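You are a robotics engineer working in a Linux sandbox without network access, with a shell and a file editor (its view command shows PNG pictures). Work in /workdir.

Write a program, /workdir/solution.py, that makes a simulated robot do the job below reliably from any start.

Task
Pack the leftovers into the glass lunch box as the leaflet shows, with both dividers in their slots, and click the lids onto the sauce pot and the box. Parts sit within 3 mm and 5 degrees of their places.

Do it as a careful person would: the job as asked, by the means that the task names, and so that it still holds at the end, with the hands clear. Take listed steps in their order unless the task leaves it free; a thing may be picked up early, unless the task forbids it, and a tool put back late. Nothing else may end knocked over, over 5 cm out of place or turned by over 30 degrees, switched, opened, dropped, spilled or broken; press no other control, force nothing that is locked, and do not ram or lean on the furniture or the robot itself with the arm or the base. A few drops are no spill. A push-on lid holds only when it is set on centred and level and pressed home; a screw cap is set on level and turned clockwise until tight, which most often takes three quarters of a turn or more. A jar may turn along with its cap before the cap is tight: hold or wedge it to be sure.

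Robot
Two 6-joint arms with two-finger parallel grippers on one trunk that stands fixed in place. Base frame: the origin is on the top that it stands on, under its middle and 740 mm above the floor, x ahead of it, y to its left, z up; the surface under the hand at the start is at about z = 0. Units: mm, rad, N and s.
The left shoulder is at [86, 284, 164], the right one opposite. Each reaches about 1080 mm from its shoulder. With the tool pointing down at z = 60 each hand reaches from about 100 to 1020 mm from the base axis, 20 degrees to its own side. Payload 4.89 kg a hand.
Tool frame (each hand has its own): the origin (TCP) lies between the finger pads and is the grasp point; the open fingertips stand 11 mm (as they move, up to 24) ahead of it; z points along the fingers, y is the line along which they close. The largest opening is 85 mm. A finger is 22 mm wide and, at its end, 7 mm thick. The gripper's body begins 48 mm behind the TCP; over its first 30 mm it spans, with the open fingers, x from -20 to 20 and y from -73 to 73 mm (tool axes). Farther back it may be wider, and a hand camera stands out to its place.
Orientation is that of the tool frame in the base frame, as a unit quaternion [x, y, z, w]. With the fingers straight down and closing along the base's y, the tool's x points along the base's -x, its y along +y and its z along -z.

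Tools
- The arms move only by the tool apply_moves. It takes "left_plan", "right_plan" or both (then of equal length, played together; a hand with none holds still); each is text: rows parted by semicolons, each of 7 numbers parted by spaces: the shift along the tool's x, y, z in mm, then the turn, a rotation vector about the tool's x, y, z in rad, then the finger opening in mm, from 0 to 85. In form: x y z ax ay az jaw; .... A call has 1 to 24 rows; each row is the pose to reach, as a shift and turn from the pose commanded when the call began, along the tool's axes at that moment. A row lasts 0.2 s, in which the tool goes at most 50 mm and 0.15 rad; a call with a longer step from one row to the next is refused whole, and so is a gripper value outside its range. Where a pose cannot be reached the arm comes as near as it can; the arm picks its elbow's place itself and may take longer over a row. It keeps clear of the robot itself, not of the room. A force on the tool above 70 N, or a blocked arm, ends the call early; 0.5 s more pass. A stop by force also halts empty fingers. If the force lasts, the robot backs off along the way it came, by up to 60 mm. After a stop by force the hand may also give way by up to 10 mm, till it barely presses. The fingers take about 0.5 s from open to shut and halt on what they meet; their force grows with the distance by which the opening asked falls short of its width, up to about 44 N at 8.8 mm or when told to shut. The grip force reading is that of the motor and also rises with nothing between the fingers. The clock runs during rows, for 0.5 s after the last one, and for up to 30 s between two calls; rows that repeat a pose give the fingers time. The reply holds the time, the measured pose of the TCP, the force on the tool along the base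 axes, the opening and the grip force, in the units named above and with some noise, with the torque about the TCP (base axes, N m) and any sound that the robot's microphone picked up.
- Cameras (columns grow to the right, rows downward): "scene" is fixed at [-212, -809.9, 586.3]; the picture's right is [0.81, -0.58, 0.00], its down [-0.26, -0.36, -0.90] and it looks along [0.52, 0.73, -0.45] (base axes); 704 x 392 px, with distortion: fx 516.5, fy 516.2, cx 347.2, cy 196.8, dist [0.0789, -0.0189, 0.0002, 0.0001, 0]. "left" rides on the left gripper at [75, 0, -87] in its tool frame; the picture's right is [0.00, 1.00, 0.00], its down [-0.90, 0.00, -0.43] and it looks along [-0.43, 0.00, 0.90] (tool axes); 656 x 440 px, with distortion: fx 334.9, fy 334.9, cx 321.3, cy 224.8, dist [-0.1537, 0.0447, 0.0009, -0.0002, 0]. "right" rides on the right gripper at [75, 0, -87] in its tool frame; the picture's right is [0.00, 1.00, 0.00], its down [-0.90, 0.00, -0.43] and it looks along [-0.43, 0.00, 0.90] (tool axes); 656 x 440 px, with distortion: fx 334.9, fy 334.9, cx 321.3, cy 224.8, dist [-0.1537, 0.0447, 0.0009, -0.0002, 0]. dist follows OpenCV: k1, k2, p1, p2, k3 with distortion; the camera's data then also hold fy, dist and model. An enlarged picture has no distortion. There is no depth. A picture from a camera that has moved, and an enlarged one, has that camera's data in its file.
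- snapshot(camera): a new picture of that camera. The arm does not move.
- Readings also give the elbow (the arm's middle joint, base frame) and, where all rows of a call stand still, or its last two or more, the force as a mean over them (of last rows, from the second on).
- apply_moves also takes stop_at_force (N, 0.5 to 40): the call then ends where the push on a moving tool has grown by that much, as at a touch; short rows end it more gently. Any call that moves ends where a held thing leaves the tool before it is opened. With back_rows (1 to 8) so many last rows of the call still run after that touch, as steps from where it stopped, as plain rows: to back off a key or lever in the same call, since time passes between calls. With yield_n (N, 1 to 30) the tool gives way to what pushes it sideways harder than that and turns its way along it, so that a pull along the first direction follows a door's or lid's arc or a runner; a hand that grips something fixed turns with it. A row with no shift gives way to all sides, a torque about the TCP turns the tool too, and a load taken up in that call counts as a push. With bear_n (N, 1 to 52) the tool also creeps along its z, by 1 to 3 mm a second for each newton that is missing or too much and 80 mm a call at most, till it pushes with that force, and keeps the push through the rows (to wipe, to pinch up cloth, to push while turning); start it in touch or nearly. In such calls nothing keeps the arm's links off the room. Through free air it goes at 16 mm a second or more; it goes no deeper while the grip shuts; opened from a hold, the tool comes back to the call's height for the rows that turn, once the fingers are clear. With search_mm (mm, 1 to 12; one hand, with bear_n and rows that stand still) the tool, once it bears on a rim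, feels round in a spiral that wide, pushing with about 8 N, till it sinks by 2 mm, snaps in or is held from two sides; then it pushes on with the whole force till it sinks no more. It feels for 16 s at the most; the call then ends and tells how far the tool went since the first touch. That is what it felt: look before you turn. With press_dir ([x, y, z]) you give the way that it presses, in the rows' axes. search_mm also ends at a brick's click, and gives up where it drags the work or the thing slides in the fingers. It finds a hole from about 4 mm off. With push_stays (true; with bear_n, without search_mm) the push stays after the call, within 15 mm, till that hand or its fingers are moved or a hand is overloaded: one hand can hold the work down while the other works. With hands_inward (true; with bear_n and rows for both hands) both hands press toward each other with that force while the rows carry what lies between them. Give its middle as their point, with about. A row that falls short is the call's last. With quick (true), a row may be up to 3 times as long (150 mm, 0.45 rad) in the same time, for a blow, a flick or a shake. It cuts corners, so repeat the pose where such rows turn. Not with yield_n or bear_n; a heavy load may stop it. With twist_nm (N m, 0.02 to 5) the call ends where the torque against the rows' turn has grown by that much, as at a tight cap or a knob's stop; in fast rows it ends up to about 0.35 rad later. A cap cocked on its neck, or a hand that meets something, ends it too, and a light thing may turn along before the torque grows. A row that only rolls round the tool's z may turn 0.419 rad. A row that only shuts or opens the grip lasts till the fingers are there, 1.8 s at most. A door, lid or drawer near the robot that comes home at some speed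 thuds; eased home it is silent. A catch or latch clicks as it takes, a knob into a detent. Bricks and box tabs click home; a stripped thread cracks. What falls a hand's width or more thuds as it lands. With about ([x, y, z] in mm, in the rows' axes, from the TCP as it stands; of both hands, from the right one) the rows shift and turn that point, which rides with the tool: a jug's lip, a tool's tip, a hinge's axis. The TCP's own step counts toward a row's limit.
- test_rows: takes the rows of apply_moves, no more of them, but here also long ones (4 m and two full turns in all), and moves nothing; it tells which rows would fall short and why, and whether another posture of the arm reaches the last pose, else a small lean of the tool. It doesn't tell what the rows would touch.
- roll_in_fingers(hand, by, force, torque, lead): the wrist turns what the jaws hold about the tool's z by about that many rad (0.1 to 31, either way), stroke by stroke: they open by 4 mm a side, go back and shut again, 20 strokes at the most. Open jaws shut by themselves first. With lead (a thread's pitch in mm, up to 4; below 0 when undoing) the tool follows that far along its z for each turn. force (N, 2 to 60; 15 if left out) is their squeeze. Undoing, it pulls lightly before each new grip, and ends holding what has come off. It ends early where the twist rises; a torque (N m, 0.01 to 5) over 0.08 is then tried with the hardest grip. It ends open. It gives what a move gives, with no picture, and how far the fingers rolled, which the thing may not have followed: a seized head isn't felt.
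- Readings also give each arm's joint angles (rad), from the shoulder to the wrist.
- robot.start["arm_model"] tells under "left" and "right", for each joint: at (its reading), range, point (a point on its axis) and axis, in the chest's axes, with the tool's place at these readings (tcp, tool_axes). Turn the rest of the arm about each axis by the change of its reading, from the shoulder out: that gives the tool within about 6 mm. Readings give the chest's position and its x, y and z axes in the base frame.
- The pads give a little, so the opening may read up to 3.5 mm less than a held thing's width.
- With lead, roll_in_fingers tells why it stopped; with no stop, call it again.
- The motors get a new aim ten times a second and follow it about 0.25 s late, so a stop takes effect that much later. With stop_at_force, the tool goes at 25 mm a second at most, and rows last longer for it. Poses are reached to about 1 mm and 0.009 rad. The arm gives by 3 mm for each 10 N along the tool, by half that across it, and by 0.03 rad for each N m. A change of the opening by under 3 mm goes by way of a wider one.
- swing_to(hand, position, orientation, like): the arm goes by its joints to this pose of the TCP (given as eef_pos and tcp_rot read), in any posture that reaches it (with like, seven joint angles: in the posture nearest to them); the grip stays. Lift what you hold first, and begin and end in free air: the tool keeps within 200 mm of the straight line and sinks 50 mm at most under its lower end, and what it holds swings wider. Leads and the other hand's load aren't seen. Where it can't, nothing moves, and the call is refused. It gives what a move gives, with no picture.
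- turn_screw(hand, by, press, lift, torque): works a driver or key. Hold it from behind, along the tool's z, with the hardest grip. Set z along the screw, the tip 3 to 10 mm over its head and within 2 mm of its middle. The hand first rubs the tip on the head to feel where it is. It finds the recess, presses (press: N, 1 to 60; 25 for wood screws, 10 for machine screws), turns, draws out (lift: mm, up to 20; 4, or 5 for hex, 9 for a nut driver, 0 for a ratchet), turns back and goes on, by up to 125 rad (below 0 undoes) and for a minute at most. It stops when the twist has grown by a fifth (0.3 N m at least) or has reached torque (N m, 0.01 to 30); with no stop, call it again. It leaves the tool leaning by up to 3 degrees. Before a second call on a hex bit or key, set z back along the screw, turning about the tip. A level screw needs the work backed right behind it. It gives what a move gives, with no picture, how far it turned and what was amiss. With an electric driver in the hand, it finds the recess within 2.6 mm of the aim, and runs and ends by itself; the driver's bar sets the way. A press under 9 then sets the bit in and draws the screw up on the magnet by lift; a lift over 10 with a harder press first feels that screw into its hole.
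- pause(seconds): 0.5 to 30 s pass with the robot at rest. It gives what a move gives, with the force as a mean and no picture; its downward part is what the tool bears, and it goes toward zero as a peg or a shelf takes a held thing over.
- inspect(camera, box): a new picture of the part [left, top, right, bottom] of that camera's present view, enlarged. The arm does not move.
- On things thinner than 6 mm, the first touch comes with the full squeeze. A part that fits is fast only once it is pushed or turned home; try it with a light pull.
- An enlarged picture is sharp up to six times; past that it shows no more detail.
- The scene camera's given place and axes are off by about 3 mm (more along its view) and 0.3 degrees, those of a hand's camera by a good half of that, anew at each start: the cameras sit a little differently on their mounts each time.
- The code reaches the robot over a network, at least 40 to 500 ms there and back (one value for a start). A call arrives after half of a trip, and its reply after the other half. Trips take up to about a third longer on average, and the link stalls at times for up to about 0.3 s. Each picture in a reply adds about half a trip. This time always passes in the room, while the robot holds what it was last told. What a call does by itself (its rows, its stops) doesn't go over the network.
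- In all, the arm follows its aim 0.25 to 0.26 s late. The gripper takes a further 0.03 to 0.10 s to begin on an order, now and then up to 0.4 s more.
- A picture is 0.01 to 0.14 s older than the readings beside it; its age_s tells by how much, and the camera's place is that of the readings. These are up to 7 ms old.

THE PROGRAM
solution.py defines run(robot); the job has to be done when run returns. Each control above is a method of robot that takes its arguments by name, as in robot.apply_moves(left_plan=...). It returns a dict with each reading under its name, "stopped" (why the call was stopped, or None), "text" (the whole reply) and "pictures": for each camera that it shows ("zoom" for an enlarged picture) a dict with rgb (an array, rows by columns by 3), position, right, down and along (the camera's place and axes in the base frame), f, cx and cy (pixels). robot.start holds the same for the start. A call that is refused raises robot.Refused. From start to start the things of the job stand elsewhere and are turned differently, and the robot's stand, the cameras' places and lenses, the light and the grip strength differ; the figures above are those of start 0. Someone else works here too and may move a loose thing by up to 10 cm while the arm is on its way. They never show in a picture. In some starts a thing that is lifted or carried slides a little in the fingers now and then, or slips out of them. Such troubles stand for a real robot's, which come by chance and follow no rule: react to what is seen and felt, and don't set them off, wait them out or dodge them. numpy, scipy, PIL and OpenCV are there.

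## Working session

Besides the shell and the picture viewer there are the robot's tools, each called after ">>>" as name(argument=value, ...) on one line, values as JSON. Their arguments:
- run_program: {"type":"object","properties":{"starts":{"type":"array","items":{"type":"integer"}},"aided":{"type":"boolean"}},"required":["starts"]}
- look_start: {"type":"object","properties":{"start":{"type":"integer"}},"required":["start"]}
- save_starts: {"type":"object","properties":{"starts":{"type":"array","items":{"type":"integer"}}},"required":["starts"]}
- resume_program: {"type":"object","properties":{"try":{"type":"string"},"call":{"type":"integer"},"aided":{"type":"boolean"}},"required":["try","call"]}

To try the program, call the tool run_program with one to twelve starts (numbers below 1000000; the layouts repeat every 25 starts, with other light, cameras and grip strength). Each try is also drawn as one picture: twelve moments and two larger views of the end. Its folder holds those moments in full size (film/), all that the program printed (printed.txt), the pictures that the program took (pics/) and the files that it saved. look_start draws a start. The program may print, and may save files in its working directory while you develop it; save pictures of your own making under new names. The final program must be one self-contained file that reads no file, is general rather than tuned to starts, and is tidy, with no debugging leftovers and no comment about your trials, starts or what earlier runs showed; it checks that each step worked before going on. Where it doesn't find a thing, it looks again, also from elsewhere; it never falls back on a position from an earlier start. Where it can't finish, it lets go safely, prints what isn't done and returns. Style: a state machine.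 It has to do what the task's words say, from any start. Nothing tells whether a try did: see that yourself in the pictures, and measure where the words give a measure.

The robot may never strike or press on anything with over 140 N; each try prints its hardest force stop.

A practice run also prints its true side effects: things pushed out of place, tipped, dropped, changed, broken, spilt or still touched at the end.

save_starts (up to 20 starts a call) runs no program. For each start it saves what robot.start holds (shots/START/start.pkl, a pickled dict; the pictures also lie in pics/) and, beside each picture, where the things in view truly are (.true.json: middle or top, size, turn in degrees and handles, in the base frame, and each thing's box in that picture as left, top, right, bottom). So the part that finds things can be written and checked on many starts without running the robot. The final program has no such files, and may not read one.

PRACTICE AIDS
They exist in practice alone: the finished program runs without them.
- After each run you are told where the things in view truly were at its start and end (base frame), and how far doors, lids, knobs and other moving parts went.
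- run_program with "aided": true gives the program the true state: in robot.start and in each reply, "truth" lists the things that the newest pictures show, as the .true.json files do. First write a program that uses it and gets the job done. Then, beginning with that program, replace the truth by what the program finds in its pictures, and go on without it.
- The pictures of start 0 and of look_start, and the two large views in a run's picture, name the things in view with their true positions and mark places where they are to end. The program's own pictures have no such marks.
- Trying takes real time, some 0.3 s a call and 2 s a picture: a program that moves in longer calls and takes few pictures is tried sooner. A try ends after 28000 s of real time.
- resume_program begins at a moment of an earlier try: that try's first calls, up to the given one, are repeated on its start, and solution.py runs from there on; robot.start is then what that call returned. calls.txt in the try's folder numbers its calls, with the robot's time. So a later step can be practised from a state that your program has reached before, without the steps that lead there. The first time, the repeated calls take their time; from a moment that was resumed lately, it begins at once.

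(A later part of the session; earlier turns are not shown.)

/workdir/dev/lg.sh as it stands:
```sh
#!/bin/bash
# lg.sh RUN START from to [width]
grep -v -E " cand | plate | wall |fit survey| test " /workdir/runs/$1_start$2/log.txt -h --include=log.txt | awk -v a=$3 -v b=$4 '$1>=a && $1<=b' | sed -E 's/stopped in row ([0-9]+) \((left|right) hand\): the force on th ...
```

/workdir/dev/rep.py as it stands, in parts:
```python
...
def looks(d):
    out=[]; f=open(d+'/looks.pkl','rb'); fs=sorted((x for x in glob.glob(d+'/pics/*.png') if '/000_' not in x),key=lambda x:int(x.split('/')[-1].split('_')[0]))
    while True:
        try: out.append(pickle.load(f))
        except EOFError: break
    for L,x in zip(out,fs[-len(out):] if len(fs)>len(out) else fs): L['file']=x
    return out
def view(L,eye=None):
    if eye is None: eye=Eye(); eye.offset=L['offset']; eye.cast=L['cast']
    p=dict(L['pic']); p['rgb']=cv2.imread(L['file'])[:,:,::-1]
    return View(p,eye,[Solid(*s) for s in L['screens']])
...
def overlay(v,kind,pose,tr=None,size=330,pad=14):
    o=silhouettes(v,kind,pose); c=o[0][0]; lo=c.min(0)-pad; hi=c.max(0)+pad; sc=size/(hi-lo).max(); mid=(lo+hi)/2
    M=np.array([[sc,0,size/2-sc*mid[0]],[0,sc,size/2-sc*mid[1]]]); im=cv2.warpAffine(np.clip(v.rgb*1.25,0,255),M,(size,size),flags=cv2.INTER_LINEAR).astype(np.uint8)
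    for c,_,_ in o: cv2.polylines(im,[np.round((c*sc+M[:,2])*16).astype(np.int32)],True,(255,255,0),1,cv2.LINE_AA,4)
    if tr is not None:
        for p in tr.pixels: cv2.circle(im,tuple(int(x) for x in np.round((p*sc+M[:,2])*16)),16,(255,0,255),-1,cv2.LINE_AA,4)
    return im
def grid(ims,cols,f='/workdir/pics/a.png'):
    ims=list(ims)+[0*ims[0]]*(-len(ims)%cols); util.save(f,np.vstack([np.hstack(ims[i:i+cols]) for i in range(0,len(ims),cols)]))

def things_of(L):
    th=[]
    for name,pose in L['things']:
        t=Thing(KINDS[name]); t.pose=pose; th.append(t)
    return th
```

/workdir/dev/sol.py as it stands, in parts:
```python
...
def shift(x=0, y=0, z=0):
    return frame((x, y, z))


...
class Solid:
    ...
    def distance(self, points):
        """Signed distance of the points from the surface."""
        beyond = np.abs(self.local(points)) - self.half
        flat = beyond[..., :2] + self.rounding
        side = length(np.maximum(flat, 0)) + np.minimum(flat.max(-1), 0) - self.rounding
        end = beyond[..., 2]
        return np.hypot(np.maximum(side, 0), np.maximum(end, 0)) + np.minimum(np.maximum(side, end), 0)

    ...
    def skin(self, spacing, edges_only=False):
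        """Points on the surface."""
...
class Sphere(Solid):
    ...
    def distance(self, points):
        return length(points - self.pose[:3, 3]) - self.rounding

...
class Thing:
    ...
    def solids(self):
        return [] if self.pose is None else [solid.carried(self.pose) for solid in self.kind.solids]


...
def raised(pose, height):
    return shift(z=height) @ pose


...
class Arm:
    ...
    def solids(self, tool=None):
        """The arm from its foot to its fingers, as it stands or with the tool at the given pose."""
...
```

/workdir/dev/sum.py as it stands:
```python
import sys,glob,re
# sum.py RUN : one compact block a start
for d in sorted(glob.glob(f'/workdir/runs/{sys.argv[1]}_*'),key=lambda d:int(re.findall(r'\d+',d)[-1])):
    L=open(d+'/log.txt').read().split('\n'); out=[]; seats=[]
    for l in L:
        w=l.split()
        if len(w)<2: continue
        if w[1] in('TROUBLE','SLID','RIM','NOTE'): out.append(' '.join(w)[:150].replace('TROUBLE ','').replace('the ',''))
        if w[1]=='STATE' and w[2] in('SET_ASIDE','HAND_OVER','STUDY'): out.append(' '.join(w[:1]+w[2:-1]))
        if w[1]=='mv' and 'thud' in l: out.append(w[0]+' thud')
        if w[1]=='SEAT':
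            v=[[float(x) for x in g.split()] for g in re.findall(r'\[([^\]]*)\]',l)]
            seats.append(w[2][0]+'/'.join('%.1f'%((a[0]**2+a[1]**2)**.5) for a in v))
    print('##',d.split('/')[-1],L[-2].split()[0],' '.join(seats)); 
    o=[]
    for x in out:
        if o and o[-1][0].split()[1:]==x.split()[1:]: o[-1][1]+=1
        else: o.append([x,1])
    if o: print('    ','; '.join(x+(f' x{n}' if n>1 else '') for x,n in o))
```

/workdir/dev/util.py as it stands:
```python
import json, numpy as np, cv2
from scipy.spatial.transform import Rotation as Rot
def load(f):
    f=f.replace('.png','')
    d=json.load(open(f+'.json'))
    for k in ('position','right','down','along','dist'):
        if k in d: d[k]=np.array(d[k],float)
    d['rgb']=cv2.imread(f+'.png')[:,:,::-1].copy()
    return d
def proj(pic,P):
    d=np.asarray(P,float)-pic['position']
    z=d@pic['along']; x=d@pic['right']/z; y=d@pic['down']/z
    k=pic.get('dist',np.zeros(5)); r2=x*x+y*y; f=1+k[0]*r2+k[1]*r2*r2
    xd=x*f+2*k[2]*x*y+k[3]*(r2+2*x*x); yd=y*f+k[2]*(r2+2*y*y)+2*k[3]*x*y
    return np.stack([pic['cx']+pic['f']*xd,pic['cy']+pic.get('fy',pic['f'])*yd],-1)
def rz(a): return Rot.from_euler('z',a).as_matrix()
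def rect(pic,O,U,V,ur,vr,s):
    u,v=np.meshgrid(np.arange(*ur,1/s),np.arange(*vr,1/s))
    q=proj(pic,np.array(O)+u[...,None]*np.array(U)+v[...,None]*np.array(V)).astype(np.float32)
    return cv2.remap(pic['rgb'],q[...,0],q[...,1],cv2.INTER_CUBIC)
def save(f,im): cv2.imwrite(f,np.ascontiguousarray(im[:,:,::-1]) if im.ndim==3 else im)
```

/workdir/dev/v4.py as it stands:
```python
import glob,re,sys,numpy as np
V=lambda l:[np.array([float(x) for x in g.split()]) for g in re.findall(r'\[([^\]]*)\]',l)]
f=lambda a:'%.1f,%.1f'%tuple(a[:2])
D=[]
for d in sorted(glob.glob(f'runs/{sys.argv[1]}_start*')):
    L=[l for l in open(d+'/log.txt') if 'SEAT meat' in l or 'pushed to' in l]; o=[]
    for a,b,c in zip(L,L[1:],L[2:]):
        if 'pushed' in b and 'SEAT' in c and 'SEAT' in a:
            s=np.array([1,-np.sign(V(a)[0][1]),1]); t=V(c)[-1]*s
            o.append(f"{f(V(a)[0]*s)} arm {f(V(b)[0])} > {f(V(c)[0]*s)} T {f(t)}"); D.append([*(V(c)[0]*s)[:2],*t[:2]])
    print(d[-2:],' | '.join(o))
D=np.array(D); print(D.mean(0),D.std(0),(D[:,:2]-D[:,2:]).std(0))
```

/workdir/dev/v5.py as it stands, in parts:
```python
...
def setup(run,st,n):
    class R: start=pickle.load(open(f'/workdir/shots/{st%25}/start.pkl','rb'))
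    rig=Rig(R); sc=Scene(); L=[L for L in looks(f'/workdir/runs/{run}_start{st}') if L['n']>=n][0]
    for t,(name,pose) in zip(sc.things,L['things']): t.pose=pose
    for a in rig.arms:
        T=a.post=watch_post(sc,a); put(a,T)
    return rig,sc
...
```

>>> run_program(starts=[14,25,26,27,28,29,30,31,32,33,34,37], aided=true)

```text
start 14: the program ran to its end; ended at 516 s after 238 calls; force stops 0; side effects: none; picture: runs/017_start14/film.png
truly, at the start (base frame, mm): glass lunch box middle [351.0, 88.0, 30.0], turned -88.0 degrees; divider middle [290.0, 287.0, 31.0], turned -92.0 degrees; divider middle [289.0, 239.0, 31.0], turned -92.0 degrees; meatball middle [440.0, 298.0, 16.0], turned -48.0 degrees; meatball middle [450.0, 550.0, 16.0], turned 157.0 degrees; meatball middle [518.0, 397.0, 16.0], turned 36.0 degrees; cornbread middle [462.0, 214.0, 17.0], turned 15.0 degrees; sauce pot middle [188.0, 126.0, 18.0], turned 177.0 degrees; sauce pot lid middle [474.0, 69.0, 6.0], turned 104.0 degrees; lunch box lid middle [170.0, -152.0, 21.0], turned 60.0 degrees; leaflet middle [626.0, 83.0, 133.0], turned -92.0 degrees; supper plate middle [360.0, 442.0, 10.0], turned -90.0 degrees; drying block middle [289.0, 263.0, 12.0], turned -92.0 degrees
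truly, at the end (base frame, mm): glass lunch box middle [352.0, 67.0, 30.0], turned -88.0 degrees; divider middle [290.0, 287.0, 31.0], turned -91.0 degrees; divider middle [351.0, 113.0, 30.0], turned -88.0 degrees; meatball middle [440.0, 298.0, 16.0], turned -48.0 degrees; meatball middle [450.0, 550.0, 16.0], turned 157.0 degrees; meatball middle [518.0, 397.0, 16.0], turned 36.0 degrees; cornbread middle [462.0, 214.0, 17.0], turned 15.0 degrees; sauce pot middle [188.0, 126.0, 18.0], turned 177.0 degrees; sauce pot lid middle [474.0, 69.0, 6.0], turned 104.0 degrees; lunch box lid middle [170.0, -152.0, 21.0], turned 60.0 degrees; supper plate middle [360.0, 442.0, 10.0], turned -90.0 degrees; drying block middle [290.0, 263.0, 12.0], turned -91.0 degrees
Not done: divider, divider, meatball, meatball, meatball, cornbread, sauce pot, pot lid, box lid. Last trouble: the divider is not to be seen.
setbacks 9

start 25: the program ran to its end; ended at 584 s after 371 calls; force stops 0; side effects: none; picture: runs/017_start25/film.png
truly, at the start (base frame, mm): glass lunch box middle [368.0, -19.0, 30.0], turned 43.0 degrees; divider middle [281.0, 190.0, 31.0], turned -71.0 degrees; divider middle [297.0, 145.0, 31.0], turned -71.0 degrees; meatball middle [460.0, 130.0, 16.0], turned -84.0 degrees; meatball middle [497.0, 366.0, 21.0], turned 16.0 degrees; cornbread middle [233.0, 447.0, 17.0], turned -37.0 degrees; sauce pot lid middle [436.0, -231.0, 6.0], turned 102.0 degrees; lunch box lid middle [444.0, -378.0, 21.0], turned 161.0 degrees; leaflet middle [614.0, 9.0, 133.0], turned -93.0 degrees; supper plate middle [421.0, 370.0, 10.0], turned -82.0 degrees
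truly, at the end (base frame, mm): glass lunch box middle [369.0, -20.0, 30.0], turned 43.0 degrees; divider middle [346.0, -42.0, 31.0], turned -137.0 degrees; divider middle [391.0, 2.0, 31.0], turned 43.0 degrees; meatball middle [441.0, -6.0, 22.0], turned 160.0 degrees; meatball middle [413.0, 23.0, 22.0], turned -53.0 degrees; meatball middle [389.0, 50.0, 22.0], turned 43.0 degrees; cornbread middle [369.0, -19.0, 23.0], turned 42.0 degrees; sauce pot middle [324.0, -62.0, 24.0], turned 86.0 degrees; sauce pot lid middle [324.0, -62.0, 41.0], turned 131.0 degrees; lunch box lid middle [369.0, -20.0, 70.0], turned -137.0 degrees; supper plate middle [421.0, 370.0, 10.0], turned -82.0 degrees; drying block middle [289.0, 167.0, 12.0], turned -71.0 degrees
setbacks 0

start 26: the program ran to its end; ended at 730 s after 361 calls; force stops 0; side effects: none; picture: runs/017_start26/film.png
truly, at the start (base frame, mm): glass lunch box middle [384.0, 38.0, 30.0], turned 13.0 degrees; divider middle [233.0, 230.0, 31.0], turned -89.0 degrees; divider middle [234.0, 182.0, 31.0], turned -89.0 degrees; meatball middle [509.0, 404.0, 21.0], turned -94.0 degrees; meatball middle [499.0, 537.0, 16.0], turned -8.0 degrees; meatball middle [441.0, 453.0, 21.0], turned -13.0 degrees; cornbread middle [166.0, 61.0, 17.0], turned 170.0 degrees; sauce pot middle [216.0, -104.0, 18.0], turned 115.0 degrees; sauce pot lid middle [329.0, -101.0, 6.0], turned -177.0 degrees; lunch box lid middle [265.0, -301.0, 21.0], turned -49.0 degrees; leaflet middle [620.0, -10.0, 133.0], turned -90.0 degrees; supper plate middle [445.0, 385.0, 10.0], turned -93.0 degrees; drying block middle [234.0, 206.0, 12.0], turned -89.0 degrees
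truly, at the end (base frame, mm): glass lunch box middle [384.0, 40.0, 30.0], turned 13.0 degrees; divider middle [354.0, 33.0, 31.0], turned 13.0 degrees; divider middle [415.0, 47.0, 31.0], turned -167.0 degrees; meatball middle [454.0, 17.0, 22.0], turned -99.0 degrees; meatball middle [437.0, 92.0, 22.0], turned -62.0 degrees; meatball middle [444.0, 56.0, 22.0], turned -143.0 degrees; cornbread middle [385.0, 40.0, 23.0], turned -167.0 degrees; sauce pot middle [324.0, 27.0, 24.0], turned 32.0 degrees; sauce pot lid middle [324.0, 27.0, 41.0], turned 153.0 degrees; lunch box lid middle [384.0, 40.0, 70.0], turned 13.0 degrees; supper plate middle [445.0, 385.0, 10.0], turned -93.0 degrees; drying block middle [234.0, 207.0, 12.0], turned -89.0 degrees
setbacks 1

start 27: the program ran to its end; ended at 609 s after 416 calls; force stops 0; side effects: none; picture: runs/017_start27/film.png
truly, at the start (base frame, mm): glass lunch box middle [363.0, -159.0, 30.0], turned -88.0 degrees; divider middle [287.0, 113.0, 31.0], turned -118.0 degrees; divider middle [265.0, 71.0, 31.0], turned -118.0 degrees; meatball middle [435.0, 182.0, 16.0], turned 118.0 degrees; meatball middle [293.0, 373.0, 21.0], turned 169.0 degrees; meatball middle [424.0, 517.0, 16.0], turned 23.0 degrees; cornbread middle [505.0, 296.0, 17.0], turned -19.0 degrees; sauce pot middle [205.0, -91.0, 18.0], turned -43.0 degrees; sauce pot lid middle [423.0, 63.0, 6.0], turned 124.0 degrees; lunch box lid middle [255.0, -437.0, 21.0], turned 43.0 degrees; leaflet middle [618.0, -6.0, 133.0], turned -89.0 degrees; supper plate middle [360.0, 342.0, 10.0], turned -90.0 degrees; drying block middle [276.0, 92.0, 12.0], turned -118.0 degrees
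truly, at the end (base frame, mm): glass lunch box middle [353.0, -156.0, 30.0], turned -94.0 degrees; divider middle [351.0, -186.0, 31.0], turned -94.0 degrees; divider middle [355.0, -125.0, 31.0], turned -94.0 degrees; meatball middle [358.0, -93.0, 22.0], turned 35.0 degrees; meatball middle [319.0, -91.0, 22.0], turned 104.0 degrees; meatball middle [395.0, -96.0, 22.0], turned 45.0 degrees; cornbread middle [352.0, -157.0, 23.0], turned -94.0 degrees; sauce pot middle [348.0, -219.0, 24.0], turned -67.0 degrees; sauce pot lid middle [348.0, -219.0, 41.0], turned 135.0 degrees; lunch box lid middle [264.0, -432.0, 21.0], turned 50.0 degrees; supper plate middle [360.0, 342.0, 10.0], turned -90.0 degrees; drying block middle [277.0, 93.0, 12.0], turned -118.0 degrees; leaflet middle [618.0, -6.0, 133.0], turned -89.0 degrees
Not done: box lid. Last trouble: the box is not where it was.
setbacks 9

start 28: the program ran to its end; ended at 505 s after 333 calls; force stops 0; side effects: none; picture: runs/017_start28/film.png
truly, at the start (base frame, mm): glass lunch box middle [187.0, 76.0, 30.0], turned 9.0 degrees; divider middle [271.0, 250.0, 31.0], turned -81.0 degrees; divider middle [279.0, 203.0, 31.0], turned -81.0 degrees; meatball middle [515.0, 325.0, 16.0], turned -65.0 degrees; meatball middle [453.0, 325.0, 16.0], turned 145.0 degrees; meatball middle [433.0, 103.0, 16.0], turned -55.0 degrees; cornbread middle [553.0, 419.0, 17.0], turned -34.0 degrees; sauce pot middle [213.0, -180.0, 18.0], turned -50.0 degrees; sauce pot lid middle [343.0, -21.0, 6.0], turned -29.0 degrees; lunch box lid middle [488.0, -265.0, 21.0], turned 164.0 degrees; supper plate middle [360.0, 442.0, 10.0], turned -90.0 degrees; leaflet middle [605.0, 61.0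, 133.0], turned -92.0 degrees; drying block middle [275.0, 226.0, 12.0], turned -81.0 degrees
truly, at the end (base frame, mm): glass lunch box middle [188.0, 76.0, 30.0], turned 10.0 degrees; divider middle [157.0, 71.0, 31.0], turned -170.0 degrees; divider middle [219.0, 82.0, 31.0], turned 10.0 degrees; meatball middle [255.0, 47.0, 22.0], turned -168.0 degrees; meatball middle [248.0, 86.0, 22.0], turned 96.0 degrees; meatball middle [242.0, 125.0, 22.0], turned -2.0 degrees; cornbread middle [188.0, 76.0, 23.0], turned -170.0 degrees; sauce pot middle [125.0, 65.0, 24.0], turned 51.0 degrees; lunch box lid middle [188.0, 76.0, 70.0], turned -170.0 degrees; supper plate middle [360.0, 442.0, 10.0], turned -90.0 degrees; drying block middle [275.0, 227.0, 12.0], turned -81.0 degrees
setbacks 0

start 29: the program ran to its end; ended at 527 s after 349 calls; force stops 0; side effects: none; picture: runs/017_start29/film.png
truly, at the start (base frame, mm): glass lunch box middle [290.0, -130.0, 30.0], turned 170.0 degrees; divider middle [251.0, 124.0, 31.0], turned -85.0 degrees; divider middle [255.0, 76.0, 31.0], turned -85.0 degrees; meatball middle [328.0, 228.0, 21.0], turned 86.0 degrees; meatball middle [414.0, 149.0, 16.0], turned -165.0 degrees; meatball middle [449.0, 304.0, 16.0], turned 111.0 degrees; cornbread middle [66.0, 103.0, 17.0], turned -95.0 degrees; sauce pot middle [114.0, -102.0, 18.0], turned -96.0 degrees; sauce pot lid middle [399.0, 21.0, 6.0], turned -46.0 degrees; lunch box lid middle [343.0, -386.0, 21.0], turned -12.0 degrees; leaflet middle [576.0, -10.0, 133.0], turned -90.0 degrees; supper plate middle [310.0, 292.0, 10.0], turned -90.0 degrees
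truly, at the end (base frame, mm): glass lunch box middle [290.0, -132.0, 30.0], turned 170.0 degrees; divider middle [260.0, -126.0, 31.0], turned 169.0 degrees; divider middle [320.0, -138.0, 31.0], turned 169.0 degrees; meatball middle [221.0, -161.0, 22.0], turned -34.0 degrees; meatball middle [229.0, -121.0, 22.0], turned 128.0 degrees; meatball middle [235.0, -85.0, 22.0], turned -47.0 degrees; cornbread middle [290.0, -133.0, 23.0], turned 170.0 degrees; sauce pot middle [351.0, -143.0, 24.0], turned -137.0 degrees; sauce pot lid middle [351.0, -143.0, 41.0], turned -79.0 degrees; lunch box lid middle [290.0, -132.0, 70.0], turned -11.0 degrees; supper plate middle [310.0, 292.0, 10.0], turned -90.0 degrees; drying block middle [253.0, 99.0, 12.0], turned -85.0 degrees; leaflet middle [576.0, -10.0, 133.0], turned -90.0 degrees
setbacks 0

start 30: the program ran to its end; ended at 533 s after 353 calls; force stops 0; side effects: none; picture: runs/017_start30/film.png
truly, at the start (base frame, mm): glass lunch box middle [369.0, 42.0, 30.0], turned 9.0 degrees; divider middle [186.0, 252.0, 31.0], turned -55.0 degrees; divider middle [213.0, 212.0, 31.0], turned -55.0 degrees; meatball middle [522.0, 438.0, 16.0], turned 33.0 degrees; meatball middle [473.0, 562.0, 16.0], turned 85.0 degrees; meatball middle [364.0, 437.0, 21.0], turned 97.0 degrees; cornbread middle [329.0, 230.0, 17.0], turned 52.0 degrees; sauce pot middle [400.0, -101.0, 18.0], turned -32.0 degrees; sauce pot lid middle [181.0, 69.0, 6.0], turned 19.0 degrees; lunch box lid middle [200.0, -177.0, 21.0], turned 19.0 degrees; leaflet middle [607.0, 171.0, 133.0], turned -89.0 degrees; supper plate middle [359.0, 435.0, 10.0], turned -90.0 degrees; drying block middle [199.0, 232.0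, 12.0], turned -55.0 degrees
truly, at the end (base frame, mm): glass lunch box middle [368.0, 42.0, 30.0], turned 9.0 degrees; divider middle [338.0, 38.0, 31.0], turned 9.0 degrees; divider middle [399.0, 48.0, 31.0], turned 9.0 degrees; meatball middle [436.0, 14.0, 22.0], turned -93.0 degrees; meatball middle [424.0, 89.0, 22.0], turned 85.0 degrees; meatball middle [429.0, 53.0, 22.0], turned 21.0 degrees; cornbread middle [368.0, 42.0, 23.0], turned 9.0 degrees; sauce pot middle [307.0, 32.0, 24.0], turned -90.0 degrees; sauce pot lid middle [307.0, 32.0, 41.0], turned -43.0 degrees; lunch box lid middle [368.0, 42.0, 70.0], turned 9.0 degrees; supper plate middle [359.0, 435.0, 10.0], turned -90.0 degrees; leaflet middle [607.0, 171.0, 133.0], turned -89.0 degrees; drying block middle [200.0, 231.0, 12.0], turned -56.0 degrees
setbacks 0

start 31: the program ran to its end; ended at 614 s after 396 calls; force stops 0; side effects: none; picture: runs/017_start31/film.png
truly, at the start (base frame, mm): glass lunch box middle [220.0, -40.0, 30.0], turned 167.0 degrees; divider middle [224.0, 149.0, 31.0], turned -72.0 degrees; divider middle [239.0, 104.0, 31.0], turned -72.0 degrees; meatball middle [239.0, 349.0, 16.0], turned -171.0 degrees; meatball middle [411.0, 139.0, 16.0], turned 165.0 degrees; meatball middle [601.0, 382.0, 16.0], turned -75.0 degrees; cornbread middle [84.0, 160.0, 17.0], turned -95.0 degrees; sauce pot middle [392.0, -59.0, 18.0], turned 173.0 degrees; sauce pot lid middle [402.0, 24.0, 6.0], turned -3.0 degrees; lunch box lid middle [287.0, -300.0, 21.0], turned -30.0 degrees; leaflet middle [619.0, -78.0, 133.0], turned -88.0 degrees; supper plate middle [360.0, 342.0, 10.0], turned -90.0 degrees
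truly, at the end (base frame, mm): glass lunch box middle [220.0, -40.0, 30.0], turned 167.0 degrees; divider middle [250.0, -48.0, 31.0], turned -13.0 degrees; divider middle [190.0, -32.0, 31.0], turned -13.0 degrees; meatball middle [150.0, -63.0, 22.0], turned 170.0 degrees; meatball middle [159.0, -25.0, 22.0], turned 146.0 degrees; meatball middle [168.0, 12.0, 22.0], turned 149.0 degrees; cornbread middle [220.0, -39.0, 23.0], turned -13.0 degrees; sauce pot middle [280.0, -54.0, 24.0], turned 86.0 degrees; sauce pot lid middle [280.0, -54.0, 41.0], turned -88.0 degrees; lunch box lid middle [220.0, -40.0, 70.0], turned -13.0 degrees; supper plate middle [360.0, 342.0, 10.0], turned -90.0 degrees; drying block middle [231.0, 127.0, 12.0], turned -72.0 degrees
setbacks 2

start 32: the program ran to its end; ended at 700 s after 372 calls; force stops 0; side effects: none; picture: runs/017_start32/film.png
truly, at the start (base frame, mm): glass lunch box middle [205.0, 15.0, 30.0], turned -177.0 degrees; divider middle [218.0, 188.0, 31.0], turned -88.0 degrees; divider middle [220.0, 140.0, 31.0], turned -88.0 degrees; meatball middle [386.0, 22.0, 16.0], turned -44.0 degrees; meatball middle [471.0, 241.0, 16.0], turned -100.0 degrees; meatball middle [363.0, 403.0, 21.0], turned -144.0 degrees; cornbread middle [173.0, 313.0, 17.0], turned -166.0 degrees; sauce pot middle [220.0, -133.0, 18.0], turned 29.0 degrees; sauce pot lid middle [367.0, -206.0, 6.0], turned -64.0 degrees; lunch box lid middle [345.0, -400.0, 21.0], turned 159.0 degrees; leaflet middle [627.0, -2.0, 133.0], turned -92.0 degrees; supper plate middle [418.0, 376.0, 10.0], turned -87.0 degrees; drying block middle [219.0, 164.0, 12.0], turned -88.0 degrees
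truly, at the end (base frame, mm): glass lunch box middle [204.0, 16.0, 30.0], turned -176.0 degrees; divider middle [234.0, 17.0, 31.0], turned -176.0 degrees; divider middle [172.0, 13.0, 31.0], turned -176.0 degrees; meatball middle [138.0, 49.0, 22.0], turned -141.0 degrees; meatball middle [144.0, -28.0, 22.0], turned 147.0 degrees; meatball middle [141.0, 12.0, 22.0], turned 89.0 degrees; cornbread middle [204.0, 16.0, 23.0], turned -176.0 degrees; sauce pot middle [266.0, 21.0, 24.0], turned 110.0 degrees; sauce pot lid middle [266.0, 21.0, 41.0], turned 39.0 degrees; lunch box lid middle [204.0, 16.0, 70.0], turned -176.0 degrees; supper plate middle [418.0, 376.0, 10.0], turned -87.0 degrees; drying block middle [219.0, 164.0, 12.0], turned -88.0 degrees
setbacks 1

start 33: the program ran to its end; ended at 612 s after 400 calls; force stops 0; side effects: none; picture: runs/017_start33/film.png
truly, at the start (base frame, mm): glass lunch box middle [267.0, -10.0, 30.0], turned 179.0 degrees; divider middle [291.0, 253.0, 31.0], turned -74.0 degrees; divider middle [304.0, 207.0, 31.0], turned -74.0 degrees; meatball middle [355.0, 102.0, 16.0], turned -164.0 degrees; meatball middle [293.0, 445.0, 16.0], turned 97.0 degrees; meatball middle [195.0, 233.0, 16.0], turned -14.0 degrees; cornbread middle [510.0, 427.0, 22.0], turned -126.0 degrees; sauce pot middle [456.0, -249.0, 18.0], turned 5.0 degrees; sauce pot lid middle [442.0, 170.0, 6.0], turned -134.0 degrees; lunch box lid middle [245.0, -330.0, 21.0], turned -32.0 degrees; leaflet middle [623.0, 33.0, 133.0], turned -92.0 degrees; supper plate middle [496.0, 400.0, 10.0], turned -73.0 degrees; drying block middle [298.0, 230.0, 12.0], turned -74.0 degrees
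truly, at the end (base frame, mm): glass lunch box middle [268.0, -12.0, 30.0], turned 179.0 degrees; divider middle [298.0, -14.0, 31.0], turned 179.0 degrees; divider middle [236.0, -11.0, 31.0], turned -1.0 degrees; meatball middle [204.0, -11.0, 22.0], turned 137.0 degrees; meatball middle [204.0, -50.0, 22.0], turned 74.0 degrees; cornbread middle [268.0, -12.0, 23.0], turned 179.0 degrees; sauce pot middle [330.0, -13.0, 24.0], turned 117.0 degrees; sauce pot lid middle [330.0, -13.0, 41.0], turned 123.0 degrees; lunch box lid middle [268.0, -12.0, 70.0], turned -1.0 degrees; supper plate middle [496.0, 400.0, 10.0], turned -73.0 degrees; drying block middle [298.0, 231.0, 12.0], turned -73.0 degrees
setbacks 2

start 34: the program ran to its end; ended at 666 s after 427 calls; force stops 0; side effects: none; picture: runs/017_start34/film.png
truly, at the start (base frame, mm): glass lunch box middle [402.0, -85.0, 30.0], turned -12.0 degrees; divider middle [415.0, 168.0, 31.0], turned -109.0 degrees; divider middle [400.0, 122.0, 31.0], turned -109.0 degrees; meatball middle [374.0, 493.0, 16.0], turned -63.0 degrees; meatball middle [463.0, 247.0, 16.0], turned 12.0 degrees; meatball middle [561.0, 426.0, 16.0], turned -34.0 degrees; cornbread middle [103.0, 226.0, 17.0], turned -102.0 degrees; sauce pot middle [212.0, 29.0, 18.0], turned -164.0 degrees; sauce pot lid middle [485.0, -399.0, 6.0], turned -26.0 degrees; lunch box lid middle [281.0, -335.0, 21.0], turned -101.0 degrees; leaflet middle [633.0, -32.0, 133.0], turned -91.0 degrees; supper plate middle [360.0, 342.0, 10.0], turned -90.0 degrees; drying block middle [407.0, 145.0, 12.0], turned -109.0 degrees
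truly, at the end (base frame, mm): glass lunch box middle [401.0, -85.0, 30.0], turned -12.0 degrees; divider middle [371.0, -79.0, 31.0], turned 168.0 degrees; divider middle [431.0, -92.0, 31.0], turned 168.0 degrees; meatball middle [332.0, -110.0, 22.0], turned 53.0 degrees; meatball middle [340.0, -72.0, 22.0], turned -38.0 degrees; meatball middle [349.0, -35.0, 22.0], turned 28.0 degrees; cornbread middle [402.0, -86.0, 23.0], turned 168.0 degrees; sauce pot middle [461.0, -100.0, 24.0], turned 147.0 degrees; sauce pot lid middle [461.0, -100.0, 41.0], turned -9.0 degrees; lunch box lid middle [401.0, -85.0, 70.0], turned -12.0 degrees; supper plate middle [360.0, 342.0, 10.0], turned -90.0 degrees; drying block middle [407.0, 145.0, 12.0], turned -108.0 degrees
setbacks 2

start 37: the program ran to its end; ended at 882 s after 478 calls; force stops 0; side effects: none; picture: runs/017_start37/film.png
truly, at the start (base frame, mm): glass lunch box middle [198.0, -113.0, 30.0], turned -63.0 degrees; divider middle [386.0, 141.0, 31.0], turned -89.0 degrees; divider middle [387.0, 93.0, 31.0], turned -89.0 degrees; meatball middle [497.0, 222.0, 16.0], turned 167.0 degrees; meatball middle [556.0, 304.0, 16.0], turned 142.0 degrees; meatball middle [317.0, 262.0, 16.0], turned 179.0 degrees; cornbread middle [220.0, 223.0, 17.0], turned 71.0 degrees; sauce pot middle [439.0, -243.0, 18.0], turned -31.0 degrees; sauce pot lid middle [230.0, 108.0, 6.0], turned 84.0 degrees; lunch box lid middle [423.0, -402.0, 21.0], turned 9.0 degrees; leaflet middle [632.0, 5.0, 133.0], turned -90.0 degrees; supper plate middle [360.0, 392.0, 10.0], turned -90.0 degrees; drying block middle [386.0, 117.0, 12.0], turned -89.0 degrees
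truly, at the end (base frame, mm): glass lunch box middle [197.0, -112.0, 30.0], turned -63.0 degrees; divider middle [211.0, -140.0, 31.0], turned -63.0 degrees; divider middle [183.0, -84.0, 31.0], turned -63.0 degrees; meatball middle [204.0, -39.0, 22.0], turned 115.0 degrees; meatball middle [134.0, -75.0, 22.0], turned 24.0 degrees; meatball middle [170.0, -57.0, 22.0], turned 112.0 degrees; cornbread middle [198.0, -112.0, 23.0], turned -63.0 degrees; sauce pot middle [510.0, -256.0, 21.0], turned -94.0 degrees; sauce pot lid middle [230.0, 108.0, 6.0], turned 84.0 degrees; lunch box lid middle [423.0, -402.0, 21.0], turned 9.0 degrees; drying block middle [386.0, 117.0, 12.0], turned -89.0 degrees; supper plate middle [360.0, 392.0, 10.0], turned -90.0 degrees; leaflet middle [632.0, 5.0, 133.0], turned -90.0 degrees; small plate middle [335.0, -745.0, 12.0], turned -90.0 degrees
Not done: sauce pot, pot lid, box lid. Last trouble: the sauce pot is not to be seen.
setbacks 9
```

```bash
cd /workdir; sed -i "s/out.append(' '.join(w)\[:150\]/out.append(re.sub(r'stopped in row.*held thing left.*','LEFT TOOL',' '.join(w))[:150]/" dev/sum.py; sed -i "s/            seats.append(w\[2\]\[0\]/            if w[2]!='meatball' or 'NUDGE' not in L[L.index(l)+1]: seats.append(w[2][0]/" dev/sum.py; python3 dev/sum.py 017; python3 dev/v4.py 017 | tail -1
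```

```text
## 017_start14 238 d7.9/15.0
     54 SLID [ 0.235 -0.715 6.753 -0. 0.001 -0.001]; 60 divider met something on its way in x2; 91 divider is not where it was; 116 divider is not to be seen x6
## 017_start25 371 d0.6/0.3 d1.0/1.1 m0.3/0.9 m1.5/0.5 m2.0/1.8 c0.7/0.0 s0.7/0.9 p2.5/2.4 p1.0/0.9 m0.5/0.9 m1.0/1.8 m2.1/1.8 c1.1/0.0 p0.9/0.9 b0.0/0.0
     230 SET_ASIDE cornbread; 323 NOTE adjust 66 0.0 [60.1 -0.5 26.5] 0; 362 SLID [-0.043 -0.454 3.39 0.003 -0.005 -0.003]
## 017_start26 361 d0.1/1.0 d0.3/1.0 m0.6/0.5 m1.0/1.5 m2.7/3.1 m2.0/2.7 c0.3/0.0 s1.0/1.1 p1.6/2.0 m0.5/0.5 m0.8/1.5 m2.2/2.7 c1.1/1.0 p1.6/2.0 b0.0/0.0
     91 meatball is not where it was; 228 NOTE adjust 37 8 [-62.5 -0. 22.8] -46
## 017_start27 416 d0.8/0.1 d0.6/1.0 m0.5/1.1 m0.7/0.4 m1.5/1.3 c1.7/1.0 s0.4/0.5 p0.8/0.5 m0.4/0.7 m0.9/1.3 m1.6/1.3 c0.4/1.0 p0.7/0.5
     162 SET_ASIDE meatball; 370 box lid is not seen in fingers x8; 411 box is not where it was
## 017_start28 333 d1.0/1.4 d2.0/1.0 m1.4/2.1 m1.2/1.1 m1.4/1.6 c0.7/1.0 s0.5/0.5 p1.3/0.5 m1.5/1.5 m1.3/1.0 m1.5/1.6 c0.9/1.0 p1.5/0.5 b0.0/0.0
     81 RIM 0; 83 RIM 1.3
## 017_start29 349 d0.4/0.7 d0.7/0.8 d0.4/0.8 m1.7/2.0 m1.2/0.8 m0.9/0.5 c0.7/1.0 s0.4/0.5 p0.9/1.0 m2.0/2.0 m1.6/0.8 m0.7/0.5 c0.7/1.0 p0.9/1.0 b0.0/0.0
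## 017_start30 353 d0.6/1.3 d0.7/1.0 m1.1/1.8 m0.5/1.1 m1.3/2.1 c1.0/1.0 s0.4/0.4 p0.2/0.4 m1.5/0.8 m0.2/0.8 m1.2/2.1 c0.8/1.0 p0.4/0.4 b0.0/0.0
## 017_start31 396 d1.3/1.3 d0.5/1.0 m0.3/0.7 m0.2/0.5 m0.3/1.3 c0.6/1.4 s0.7/0.1 p0.9/0.1 m0.7/0.7 m0.5/1.3 m0.6/1.3 c0.9/1.4 p0.7/0.1 b0.0/0.0
     52 SLID [0.131 0.192 3.894 0.002 0.001 0.006]; 184 LEFT TOOL x2; 267 SET_ASIDE cornbread
## 017_start32 372 d0.4/0.4 d1.1/0.6 m1.2/1.3 m1.3/1.3 m0.9/0.7 c0.1/0.0 s0.4/0.8 p1.1/0.8 m1.0/0.7 m0.6/1.0 m0.2/0.7 c0.8/0.0 p1.2/0.8 b0.0/0.0
     78 SLID [ 0.146 0.576 6.23 0.003 0.003 -0.001]; 200 LEFT TOOL; 255 SET_ASIDE cornbread
## 017_start33 400 d0.2/0.5 d1.1/0.5 m0.9/1.3 m0.9/0.9 m1.2/1.5 c0.6/1.0 s0.4/1.0 p0.4/0.5 m1.2/0.6 m0.4/0.9 m1.0/0.5 c0.0/1.0 p0.4/0.5 b0.0/0.0
     54 RIM 0; 202 meatball is not where it was; 263 SLID [-0.098 -0.662 3.461 -0. -0. -0.001]; 352 LEFT TOOL
## 017_start34 427 d1.5/1.4 d0.7/0.6 m0.5/1.4 m0.3/1.3 m0.6/0.1 c1.0/1.4 s1.6/0.8 p2.7/2.9 p1.6/1.5 m0.9/0.4 m0.6/1.2 m0.7/0.1 c0.6/1.4 p1.4/1.5 b0.0/0.0
     237 SET_ASIDE cornbread; 252 LEFT TOOL x2; 377 NOTE adjust 66 0.0 [65.2 0.5 26.5] -180
## 017_start37 478 d0.4/1.1 d2.5/1.1 m1.6/1.2 m0.5/1.1 m3.7/3.7 m0.7/1.5 c0.6/1.0
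     223 NOTE adjust 37 8 [-62.5 0. 22.8] -137; 283 LEFT TOOL; 308 sauce pot is not to be seen x8
[-0.18636364 -2.42272727  0.19772727 -2.52272727] [0.38470231 2.76609863 0.6916675  2.84827409] [0.54017808 0.65609035]
```

```bash
cd /workdir; bash dev/lg.sh 017 14 47 92 150 | sed 's/ g [0-9. ]* / /' | cut -c1-125 | head -60; bash dev/lg.sh 017 27 364 376 135
```

```text
 47 mv l 114.7 8 [288.4 240.0 58.7] F [0.6 1.0 -0.1] saf=4
 48 mv l 116.1 2 [287.7 239.1 57.6] F [0.0 -1.1 0.3] 0.1
 49 mv l 117.8 3 [287.8 239.0 57.8] F [0.1 -0.5 0.9] 18.7
 50 mv l 119.8 5 [288.6 238.5 82.4] F [-0.7 1.1 0.7] 18.3
 51 mv l 121.6 4 [288.0 239.7 122.9] F [-0.1 0.1 0.0] 18.6
 51 STATE CARRY divider 121.6
 52 mv l 123.8 6 [346.5 120.0 125.0] F [0.3 0.8 -1.5] 18.6
 53 fit track lunch box [349.7 88.2 30. ] tilt 0.0 q 1.0 ERR [-1.3 0.2 0. ] y0.5 tt 0
 54 fit held divider [346.7 119.4 90.9] tilt 0.1 q 0.73 ERR [-0.3 -4.6 7.9] y0.5 tt 11
 54 fit prior divider [346.9 120.1 97.7] tilt 0.1 q 0.73 ERR [-0.1 -3.9 14.7] y0.4 tt 11
 54 SLID [ 0.235 -0.715 6.753 -0. 0.001 -0.001]
 54 landing [0. 0. 0.] 0 0 0.0
 55 mv l 127.0 2 [349.7 118.6 123.1] F [0.1 -0.2 -0.4] 18.7
 56 mv l 128.3 2 [348.8 118.9 122.8] F [0.0 -0.6 -0.3] 18.5
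 57 mv l 129.7 2 [349.4 120.0 124.0] F [0.5 0.0 -0.1] 19.1
 58 mv l 131.1 2 [349.4 120.0 124.0] F [-0.2 -0.1 -0.3] 18.1
 58 STATE SET_IN divider 131.1
 59 mv l 133.2 6 [350.0 119.7 112.0] F [-0.3 0.4 0.6] saf=4
 60 mv l 136.2 9 [349.9 120.7 72.8] F [-0.6 2.5 0.8] saf=9 TOUCH 9
 60 touch at [-0.1 1. 8.2]
 60 TROUBLE the divider met something on its way in
 60 STATE RECOVER divider 136.2
 61 mv l 138.3 6 [349.3 120.0 130.4] F [0.0 -0.1 -0.2] 18.3
 63 STATE CARRY divider 138.3
 64 mv l 141.5 2 [349.4 114.4 129.9] F [-0.3 0.0 -0.6] 18.9
 65 fit track lunch box [350.8 81.7 30. ] tilt 0.0 q 1.0 ERR [-1.2 0.7 0. ] y0.4 tt 0
 66 fit held divider [350. 114. 95.9] tilt 0.5 q 0.74 ERR [-1. -6. 7.9] y-0.2 tt 14
 66 fit prior divider [350. 113.9 95.8] tilt 0.5 q 0.74 ERR [-1. -6.1 7.8] y-0.2 tt 14
 66 landing [0. 0. 0.] 0 0 0.0
 67 mv l 144.6 2 [349.9 112.3 124.0] F [0.3 0.7 -0.1] 18.4
 68 mv l 146.0 2 [349.9 112.3 124.0] F [-0.1 -0.5 -0.3] 18.8
 69 mv l 147.4 2 [349.3 113.6 122.9] F [-0.6 0.2 -0.2] 18.7
 70 mv l 148.7 2 [349.3 113.7 122.8] F [0.8 0.1 -0.1] 18.0
 70 STATE SET_IN divider 148.7
 71 mv l 151.1 7 [349.5 112.9 111.4] F [0.8 0.3 0.1] saf=4
 72 mv l 154.1 9 [349.7 113.5 72.4] F [0.2 -0.4 1.4] saf=9 TOUCH 9
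 72 touch at [0.2 0.6 7.9]
 72 TROUBLE the divider met something on its way in
 72 STATE RECOVER divider 154.1
 73 mv l 156.3 6 [349.4 113.5 129.0] F [1.1 0.2 0.0] 18.6
 75 STATE CARRY divider 156.3
 76 mv l 159.4 2 [350.0 106.3 130.2] F [-0.7 -0.6 0.5] 18.5
 77 fit track lunch box [350.9 74.8 30. ] tilt 0.0 q 1.0 ERR [-1.1 0.8 0. ] y0.4 tt 0
 78 fit held divider [350.6 106. 95.7] tilt 0.3 q 0.74 ERR [-0.4 -5. 7.7] y-0.5 tt 12
 78 fit prior divider [350.4 105.7 96.2] tilt 0.3 q 0.74 ERR [-0.6 -5.3 8.2] y-0.5 tt 12
 78 landing [0. 0. 0.] 0 0 0.0
 79 mv l 162.6 2 [350.0 106.2 124.1] F [-0.3 0.3 0.6] 18.4
 79 STATE SET_IN divider 162.6
 80 mv l 165.0 7 [349.5 106.4 113.2] F [0.0 0.5 -0.6] saf=4
 81 mv l 168.1 10 [350.0 106.3 71.9] F [0.4 1.1 2.4] saf=9 TOUCH 10
 81 touch at [ 0.5 -0.1 6.9]
 82 mv l 169.9 3 [350.0 106.3 71.9] F [0.6 -0.3 -1.2] 0.1
 83 mv l 172.1 6 [349.1 105.7 122.2] F [-0.4 0.5 -0.3] 0.1
 83 STATE CHECK divider 172.1
 84 mv l 173.7 3 [384.7 107.4 153.9] F [0.3 -0.4 -0.2] 0.1
 85 fit track lunch box [351. 67.3 30. ] tilt 0.0 q 0.99 ERR [-1. 0.3 0. ] y-0.5 tt 0
 85 fit track divider [350.5 106.2 30.5] tilt 0.0 q 0.97 ERR [-0.5 -6.8 0.5] y-0.4 tt 17
 85 SEAT divider seen [-7.9 0.6 0. ] TRUE [-15. 0.6 -0.5] yaw 0.0 tilt 17
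 85 STATE PICK divider 173.7
 86 grasp left cost 27/0 open 20 tilt 0
364 mv r 569.2 2 [258.1 -434.0 47.2] F [-0.5 -0.3 0.0] g 29.8 0.1
365 mv r 570.7 3 [258.0 -434.2 48.4] F [-0.3 0.3 3.3] g 13.9 28.0
366 mv r 572.4 5 [257.1 -434.6 72.5] F [-1.3 -1.0 -5.1] g 13.9 28.1
367 mv r 573.8 4 [258.6 -436.3 122.3] F [3.4 -4.0 -3.3] g 15.5 31.3
367 STATE CARRY box lid 573.8
368 mv r 576.7 11 [364.5 -156.8 120.4] F [0.0 -3.9 -1.3] g 14.1 28.3
370 fit held box lid [ 363.7 -160.9 89.3] tilt 1.1 q 0.27 ERR [-0.3 -2.9 -0.7] y0.4 tt 10
370 fit prior box lid [ 364. -160.2 92.5] tilt 1.1 q 0.27 ERR [ 0. -2.2 2.5] y0.4 tt 10
370 TROUBLE the box lid is not seen in the fingers
370 STATE RECOVER box lid 576.7
372 STATE CARRY box lid 576.7
373 mv r 579.3 2 [362.3 -155.0 121.5] F [-0.1 -2.6 -2.1] g 14.1 28.0
375 fit held box lid [ 362.3 -159.2 90.5] tilt 0.5 q 0.26 ERR [ 0.3 -3.2 -0.5] y0.1 tt 9
375 fit prior box lid [ 362.5 -158.4 93.6] tilt 0.3 q 0.26 ERR [ 0.5 -2.4 2.6] y0.0 tt 9
375 TROUBLE the box lid is not seen in the fingers
375 STATE RECOVER box lid 579.3
```

```bash
cd /workdir; cat > dev/v7.py <<'EOF'
from rep import *
ims=[]
for st,n,k in ((14,53,4),(27,369,12)):
    Ls=[L for L in looks(f'runs/017_start{st}') if L['n']>=n][:2]
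    for L in Ls:
        th=things_of(L); part=th[k]; v=view(L); ims.append(overlay(v,part.kind,part.pose,None,480,70))
grid(ims,2)
EOF
python3 dev/v7.py; sed -n '365,368p' runs/017_start27/calls.txt | cut -c1-300
```

```text
365 570.7 s apply_moves
366 572.4 s apply_moves
367 573.8 s apply_moves
368 576.7 s apply_moves
```

View /workdir/pics/a.png

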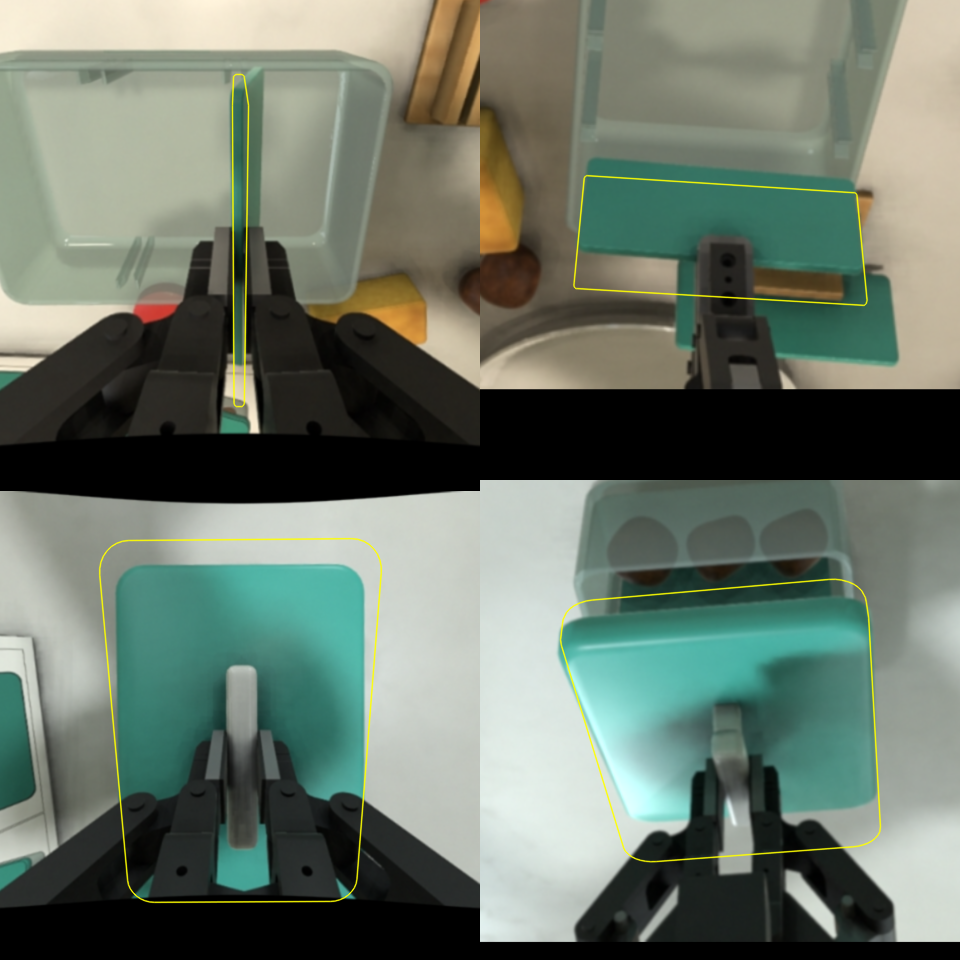

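```bash
cd /workdir; for s in 016_start2 017_start25 017_start26 017_start28 017_start33; do grep -B2 -m1 "STATE CARRY box lid" runs/$s/log.txt | head -2 | sed 's/.*F/F/' | tr '\n' ' '; echo; done; bash dev/lg.sh 017 27 352 362 120 | grep -E "grasp|fit"; cat > dev/v8.py <<'EOF'
from v5 import *
rig,sc=setup('017',27,358); a=rig.arms[1]; print(a.base)
Ls=[L for L in looks('/workdir/runs/017_start27') if 354<=L['n']<=364]
for L in Ls: print(L['n'],L['tool'][:3,2].round(2))
T=Ls[-1]['tool']@shift(z=38)
pts=np.concatenate([s.skin(5) for s in sc.box_lid.solids()])
for h in (0,25,50,74): print(h,[round(s.distance(pts+[0,0,h]).min()) for s in a.solids(raised(T,h))[:9]])
grid([np.clip(view(L).rgb,0,255).astype(np.uint8)[::3,::3].repeat(2,0).repeat(2,1) for L in Ls],2)
EOF
python3 dev/v8.py
```

```text
F [-2.8, -0.2, -3.9] g 14.1 16.8 F [1.8, -2.9, -4.2] g 16.0 20.2 
F [-0.2, -0.4, -1.5] g 14.3 40.1 F [0.3, 1.1, -0.5] g 14.3 40.3 
F [0.5, -0.4, -1.0] g 13.7 28.4 F [0.0, -0.9, -1.2] g 13.7 28.5 
F [0.3, -0.5, -0.3] g 14.4 30.5 F [0.3, -0.1, -0.5] g 14.4 30.2 
F [-0.4, -0.9, -0.7] g 13.9 25.5 F [-0.7, -0.6, 0.8] g 4.2 0.1 
352 fit track lunch box [ 362.1 -158.3 30. ] tilt 0.0 q 1.0 ERR [0.1 0.7 0. ] y0.3 tt 0
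352 fit track pot lid [ 363.9 -220.5 40. ] tilt 0.0 q 1.0 ERR [-0.1 0.5 -1. ] tt 0
354 fit track lunch box [ 362.2 -158.7 30. ] tilt 0.0 q 1.0 ERR [0.2 0.3 0. ] y0.3 tt 0
354 fit track meatball [321.6 -97.8 22. ] tilt 0.0 q 1.0 ERR [-0.4 0.2 0. ] tt 0
354 fit track meatball [397.3 -94.8 22. ] tilt 0.0 q 0.98 ERR [0.3 0.2 0. ] tt 0
354 fit track meatball [361.2 -95.8 22. ] tilt 0.0 q 1.0 ERR [0.2 0.2 0. ] tt 0
356 fit track lunch box [ 361.9 -158.8 30. ] tilt 0.0 q 1.0 ERR [-0.1 0.2 0. ] y0.2 tt 0
356 fit track cornbread [ 361.5 -158.7 23. ] tilt 0.0 q 1.0 ERR [-0.5 1.3 0. ] y0.0 tt 0
356 fit track pot lid [ 363.7 -220.9 40. ] tilt 0.0 q 1.0 ERR [-0.3 0.1 -1. ] tt 0
357 grasp right cost 43/22 open 30 tilt 15
359 fit track box lid [ 255.4 -436.5 20.5] tilt 0.0 q 1.0 ERR [ 0.4 0.5 -0.5] y0.1 tt 0
361 fit track box lid [ 255.4 -436.5 20.5] tilt 0.0 q 1.0 ERR [ 0.4 0.5 -0.5] y0.1 tt 0
[  59.9 -420.1  163.8]
354 [-0. -0. -1.]
356 [-0.    0.01 -1.  ]
359 [-0.19 -0.18 -0.97]
361 [-0.19 -0.18 -0.97]
0 [13, 27, 112, 128, 541, 199, 215, 201, 98]
25 [13, 27, 91, 109, 520, 199, 215, 201, 98]
50 [16, 27, 71, 91, 500, 200, 215, 201, 98]
74 [35, 27, 54, 75, 481, 201, 215, 201, 98]
```

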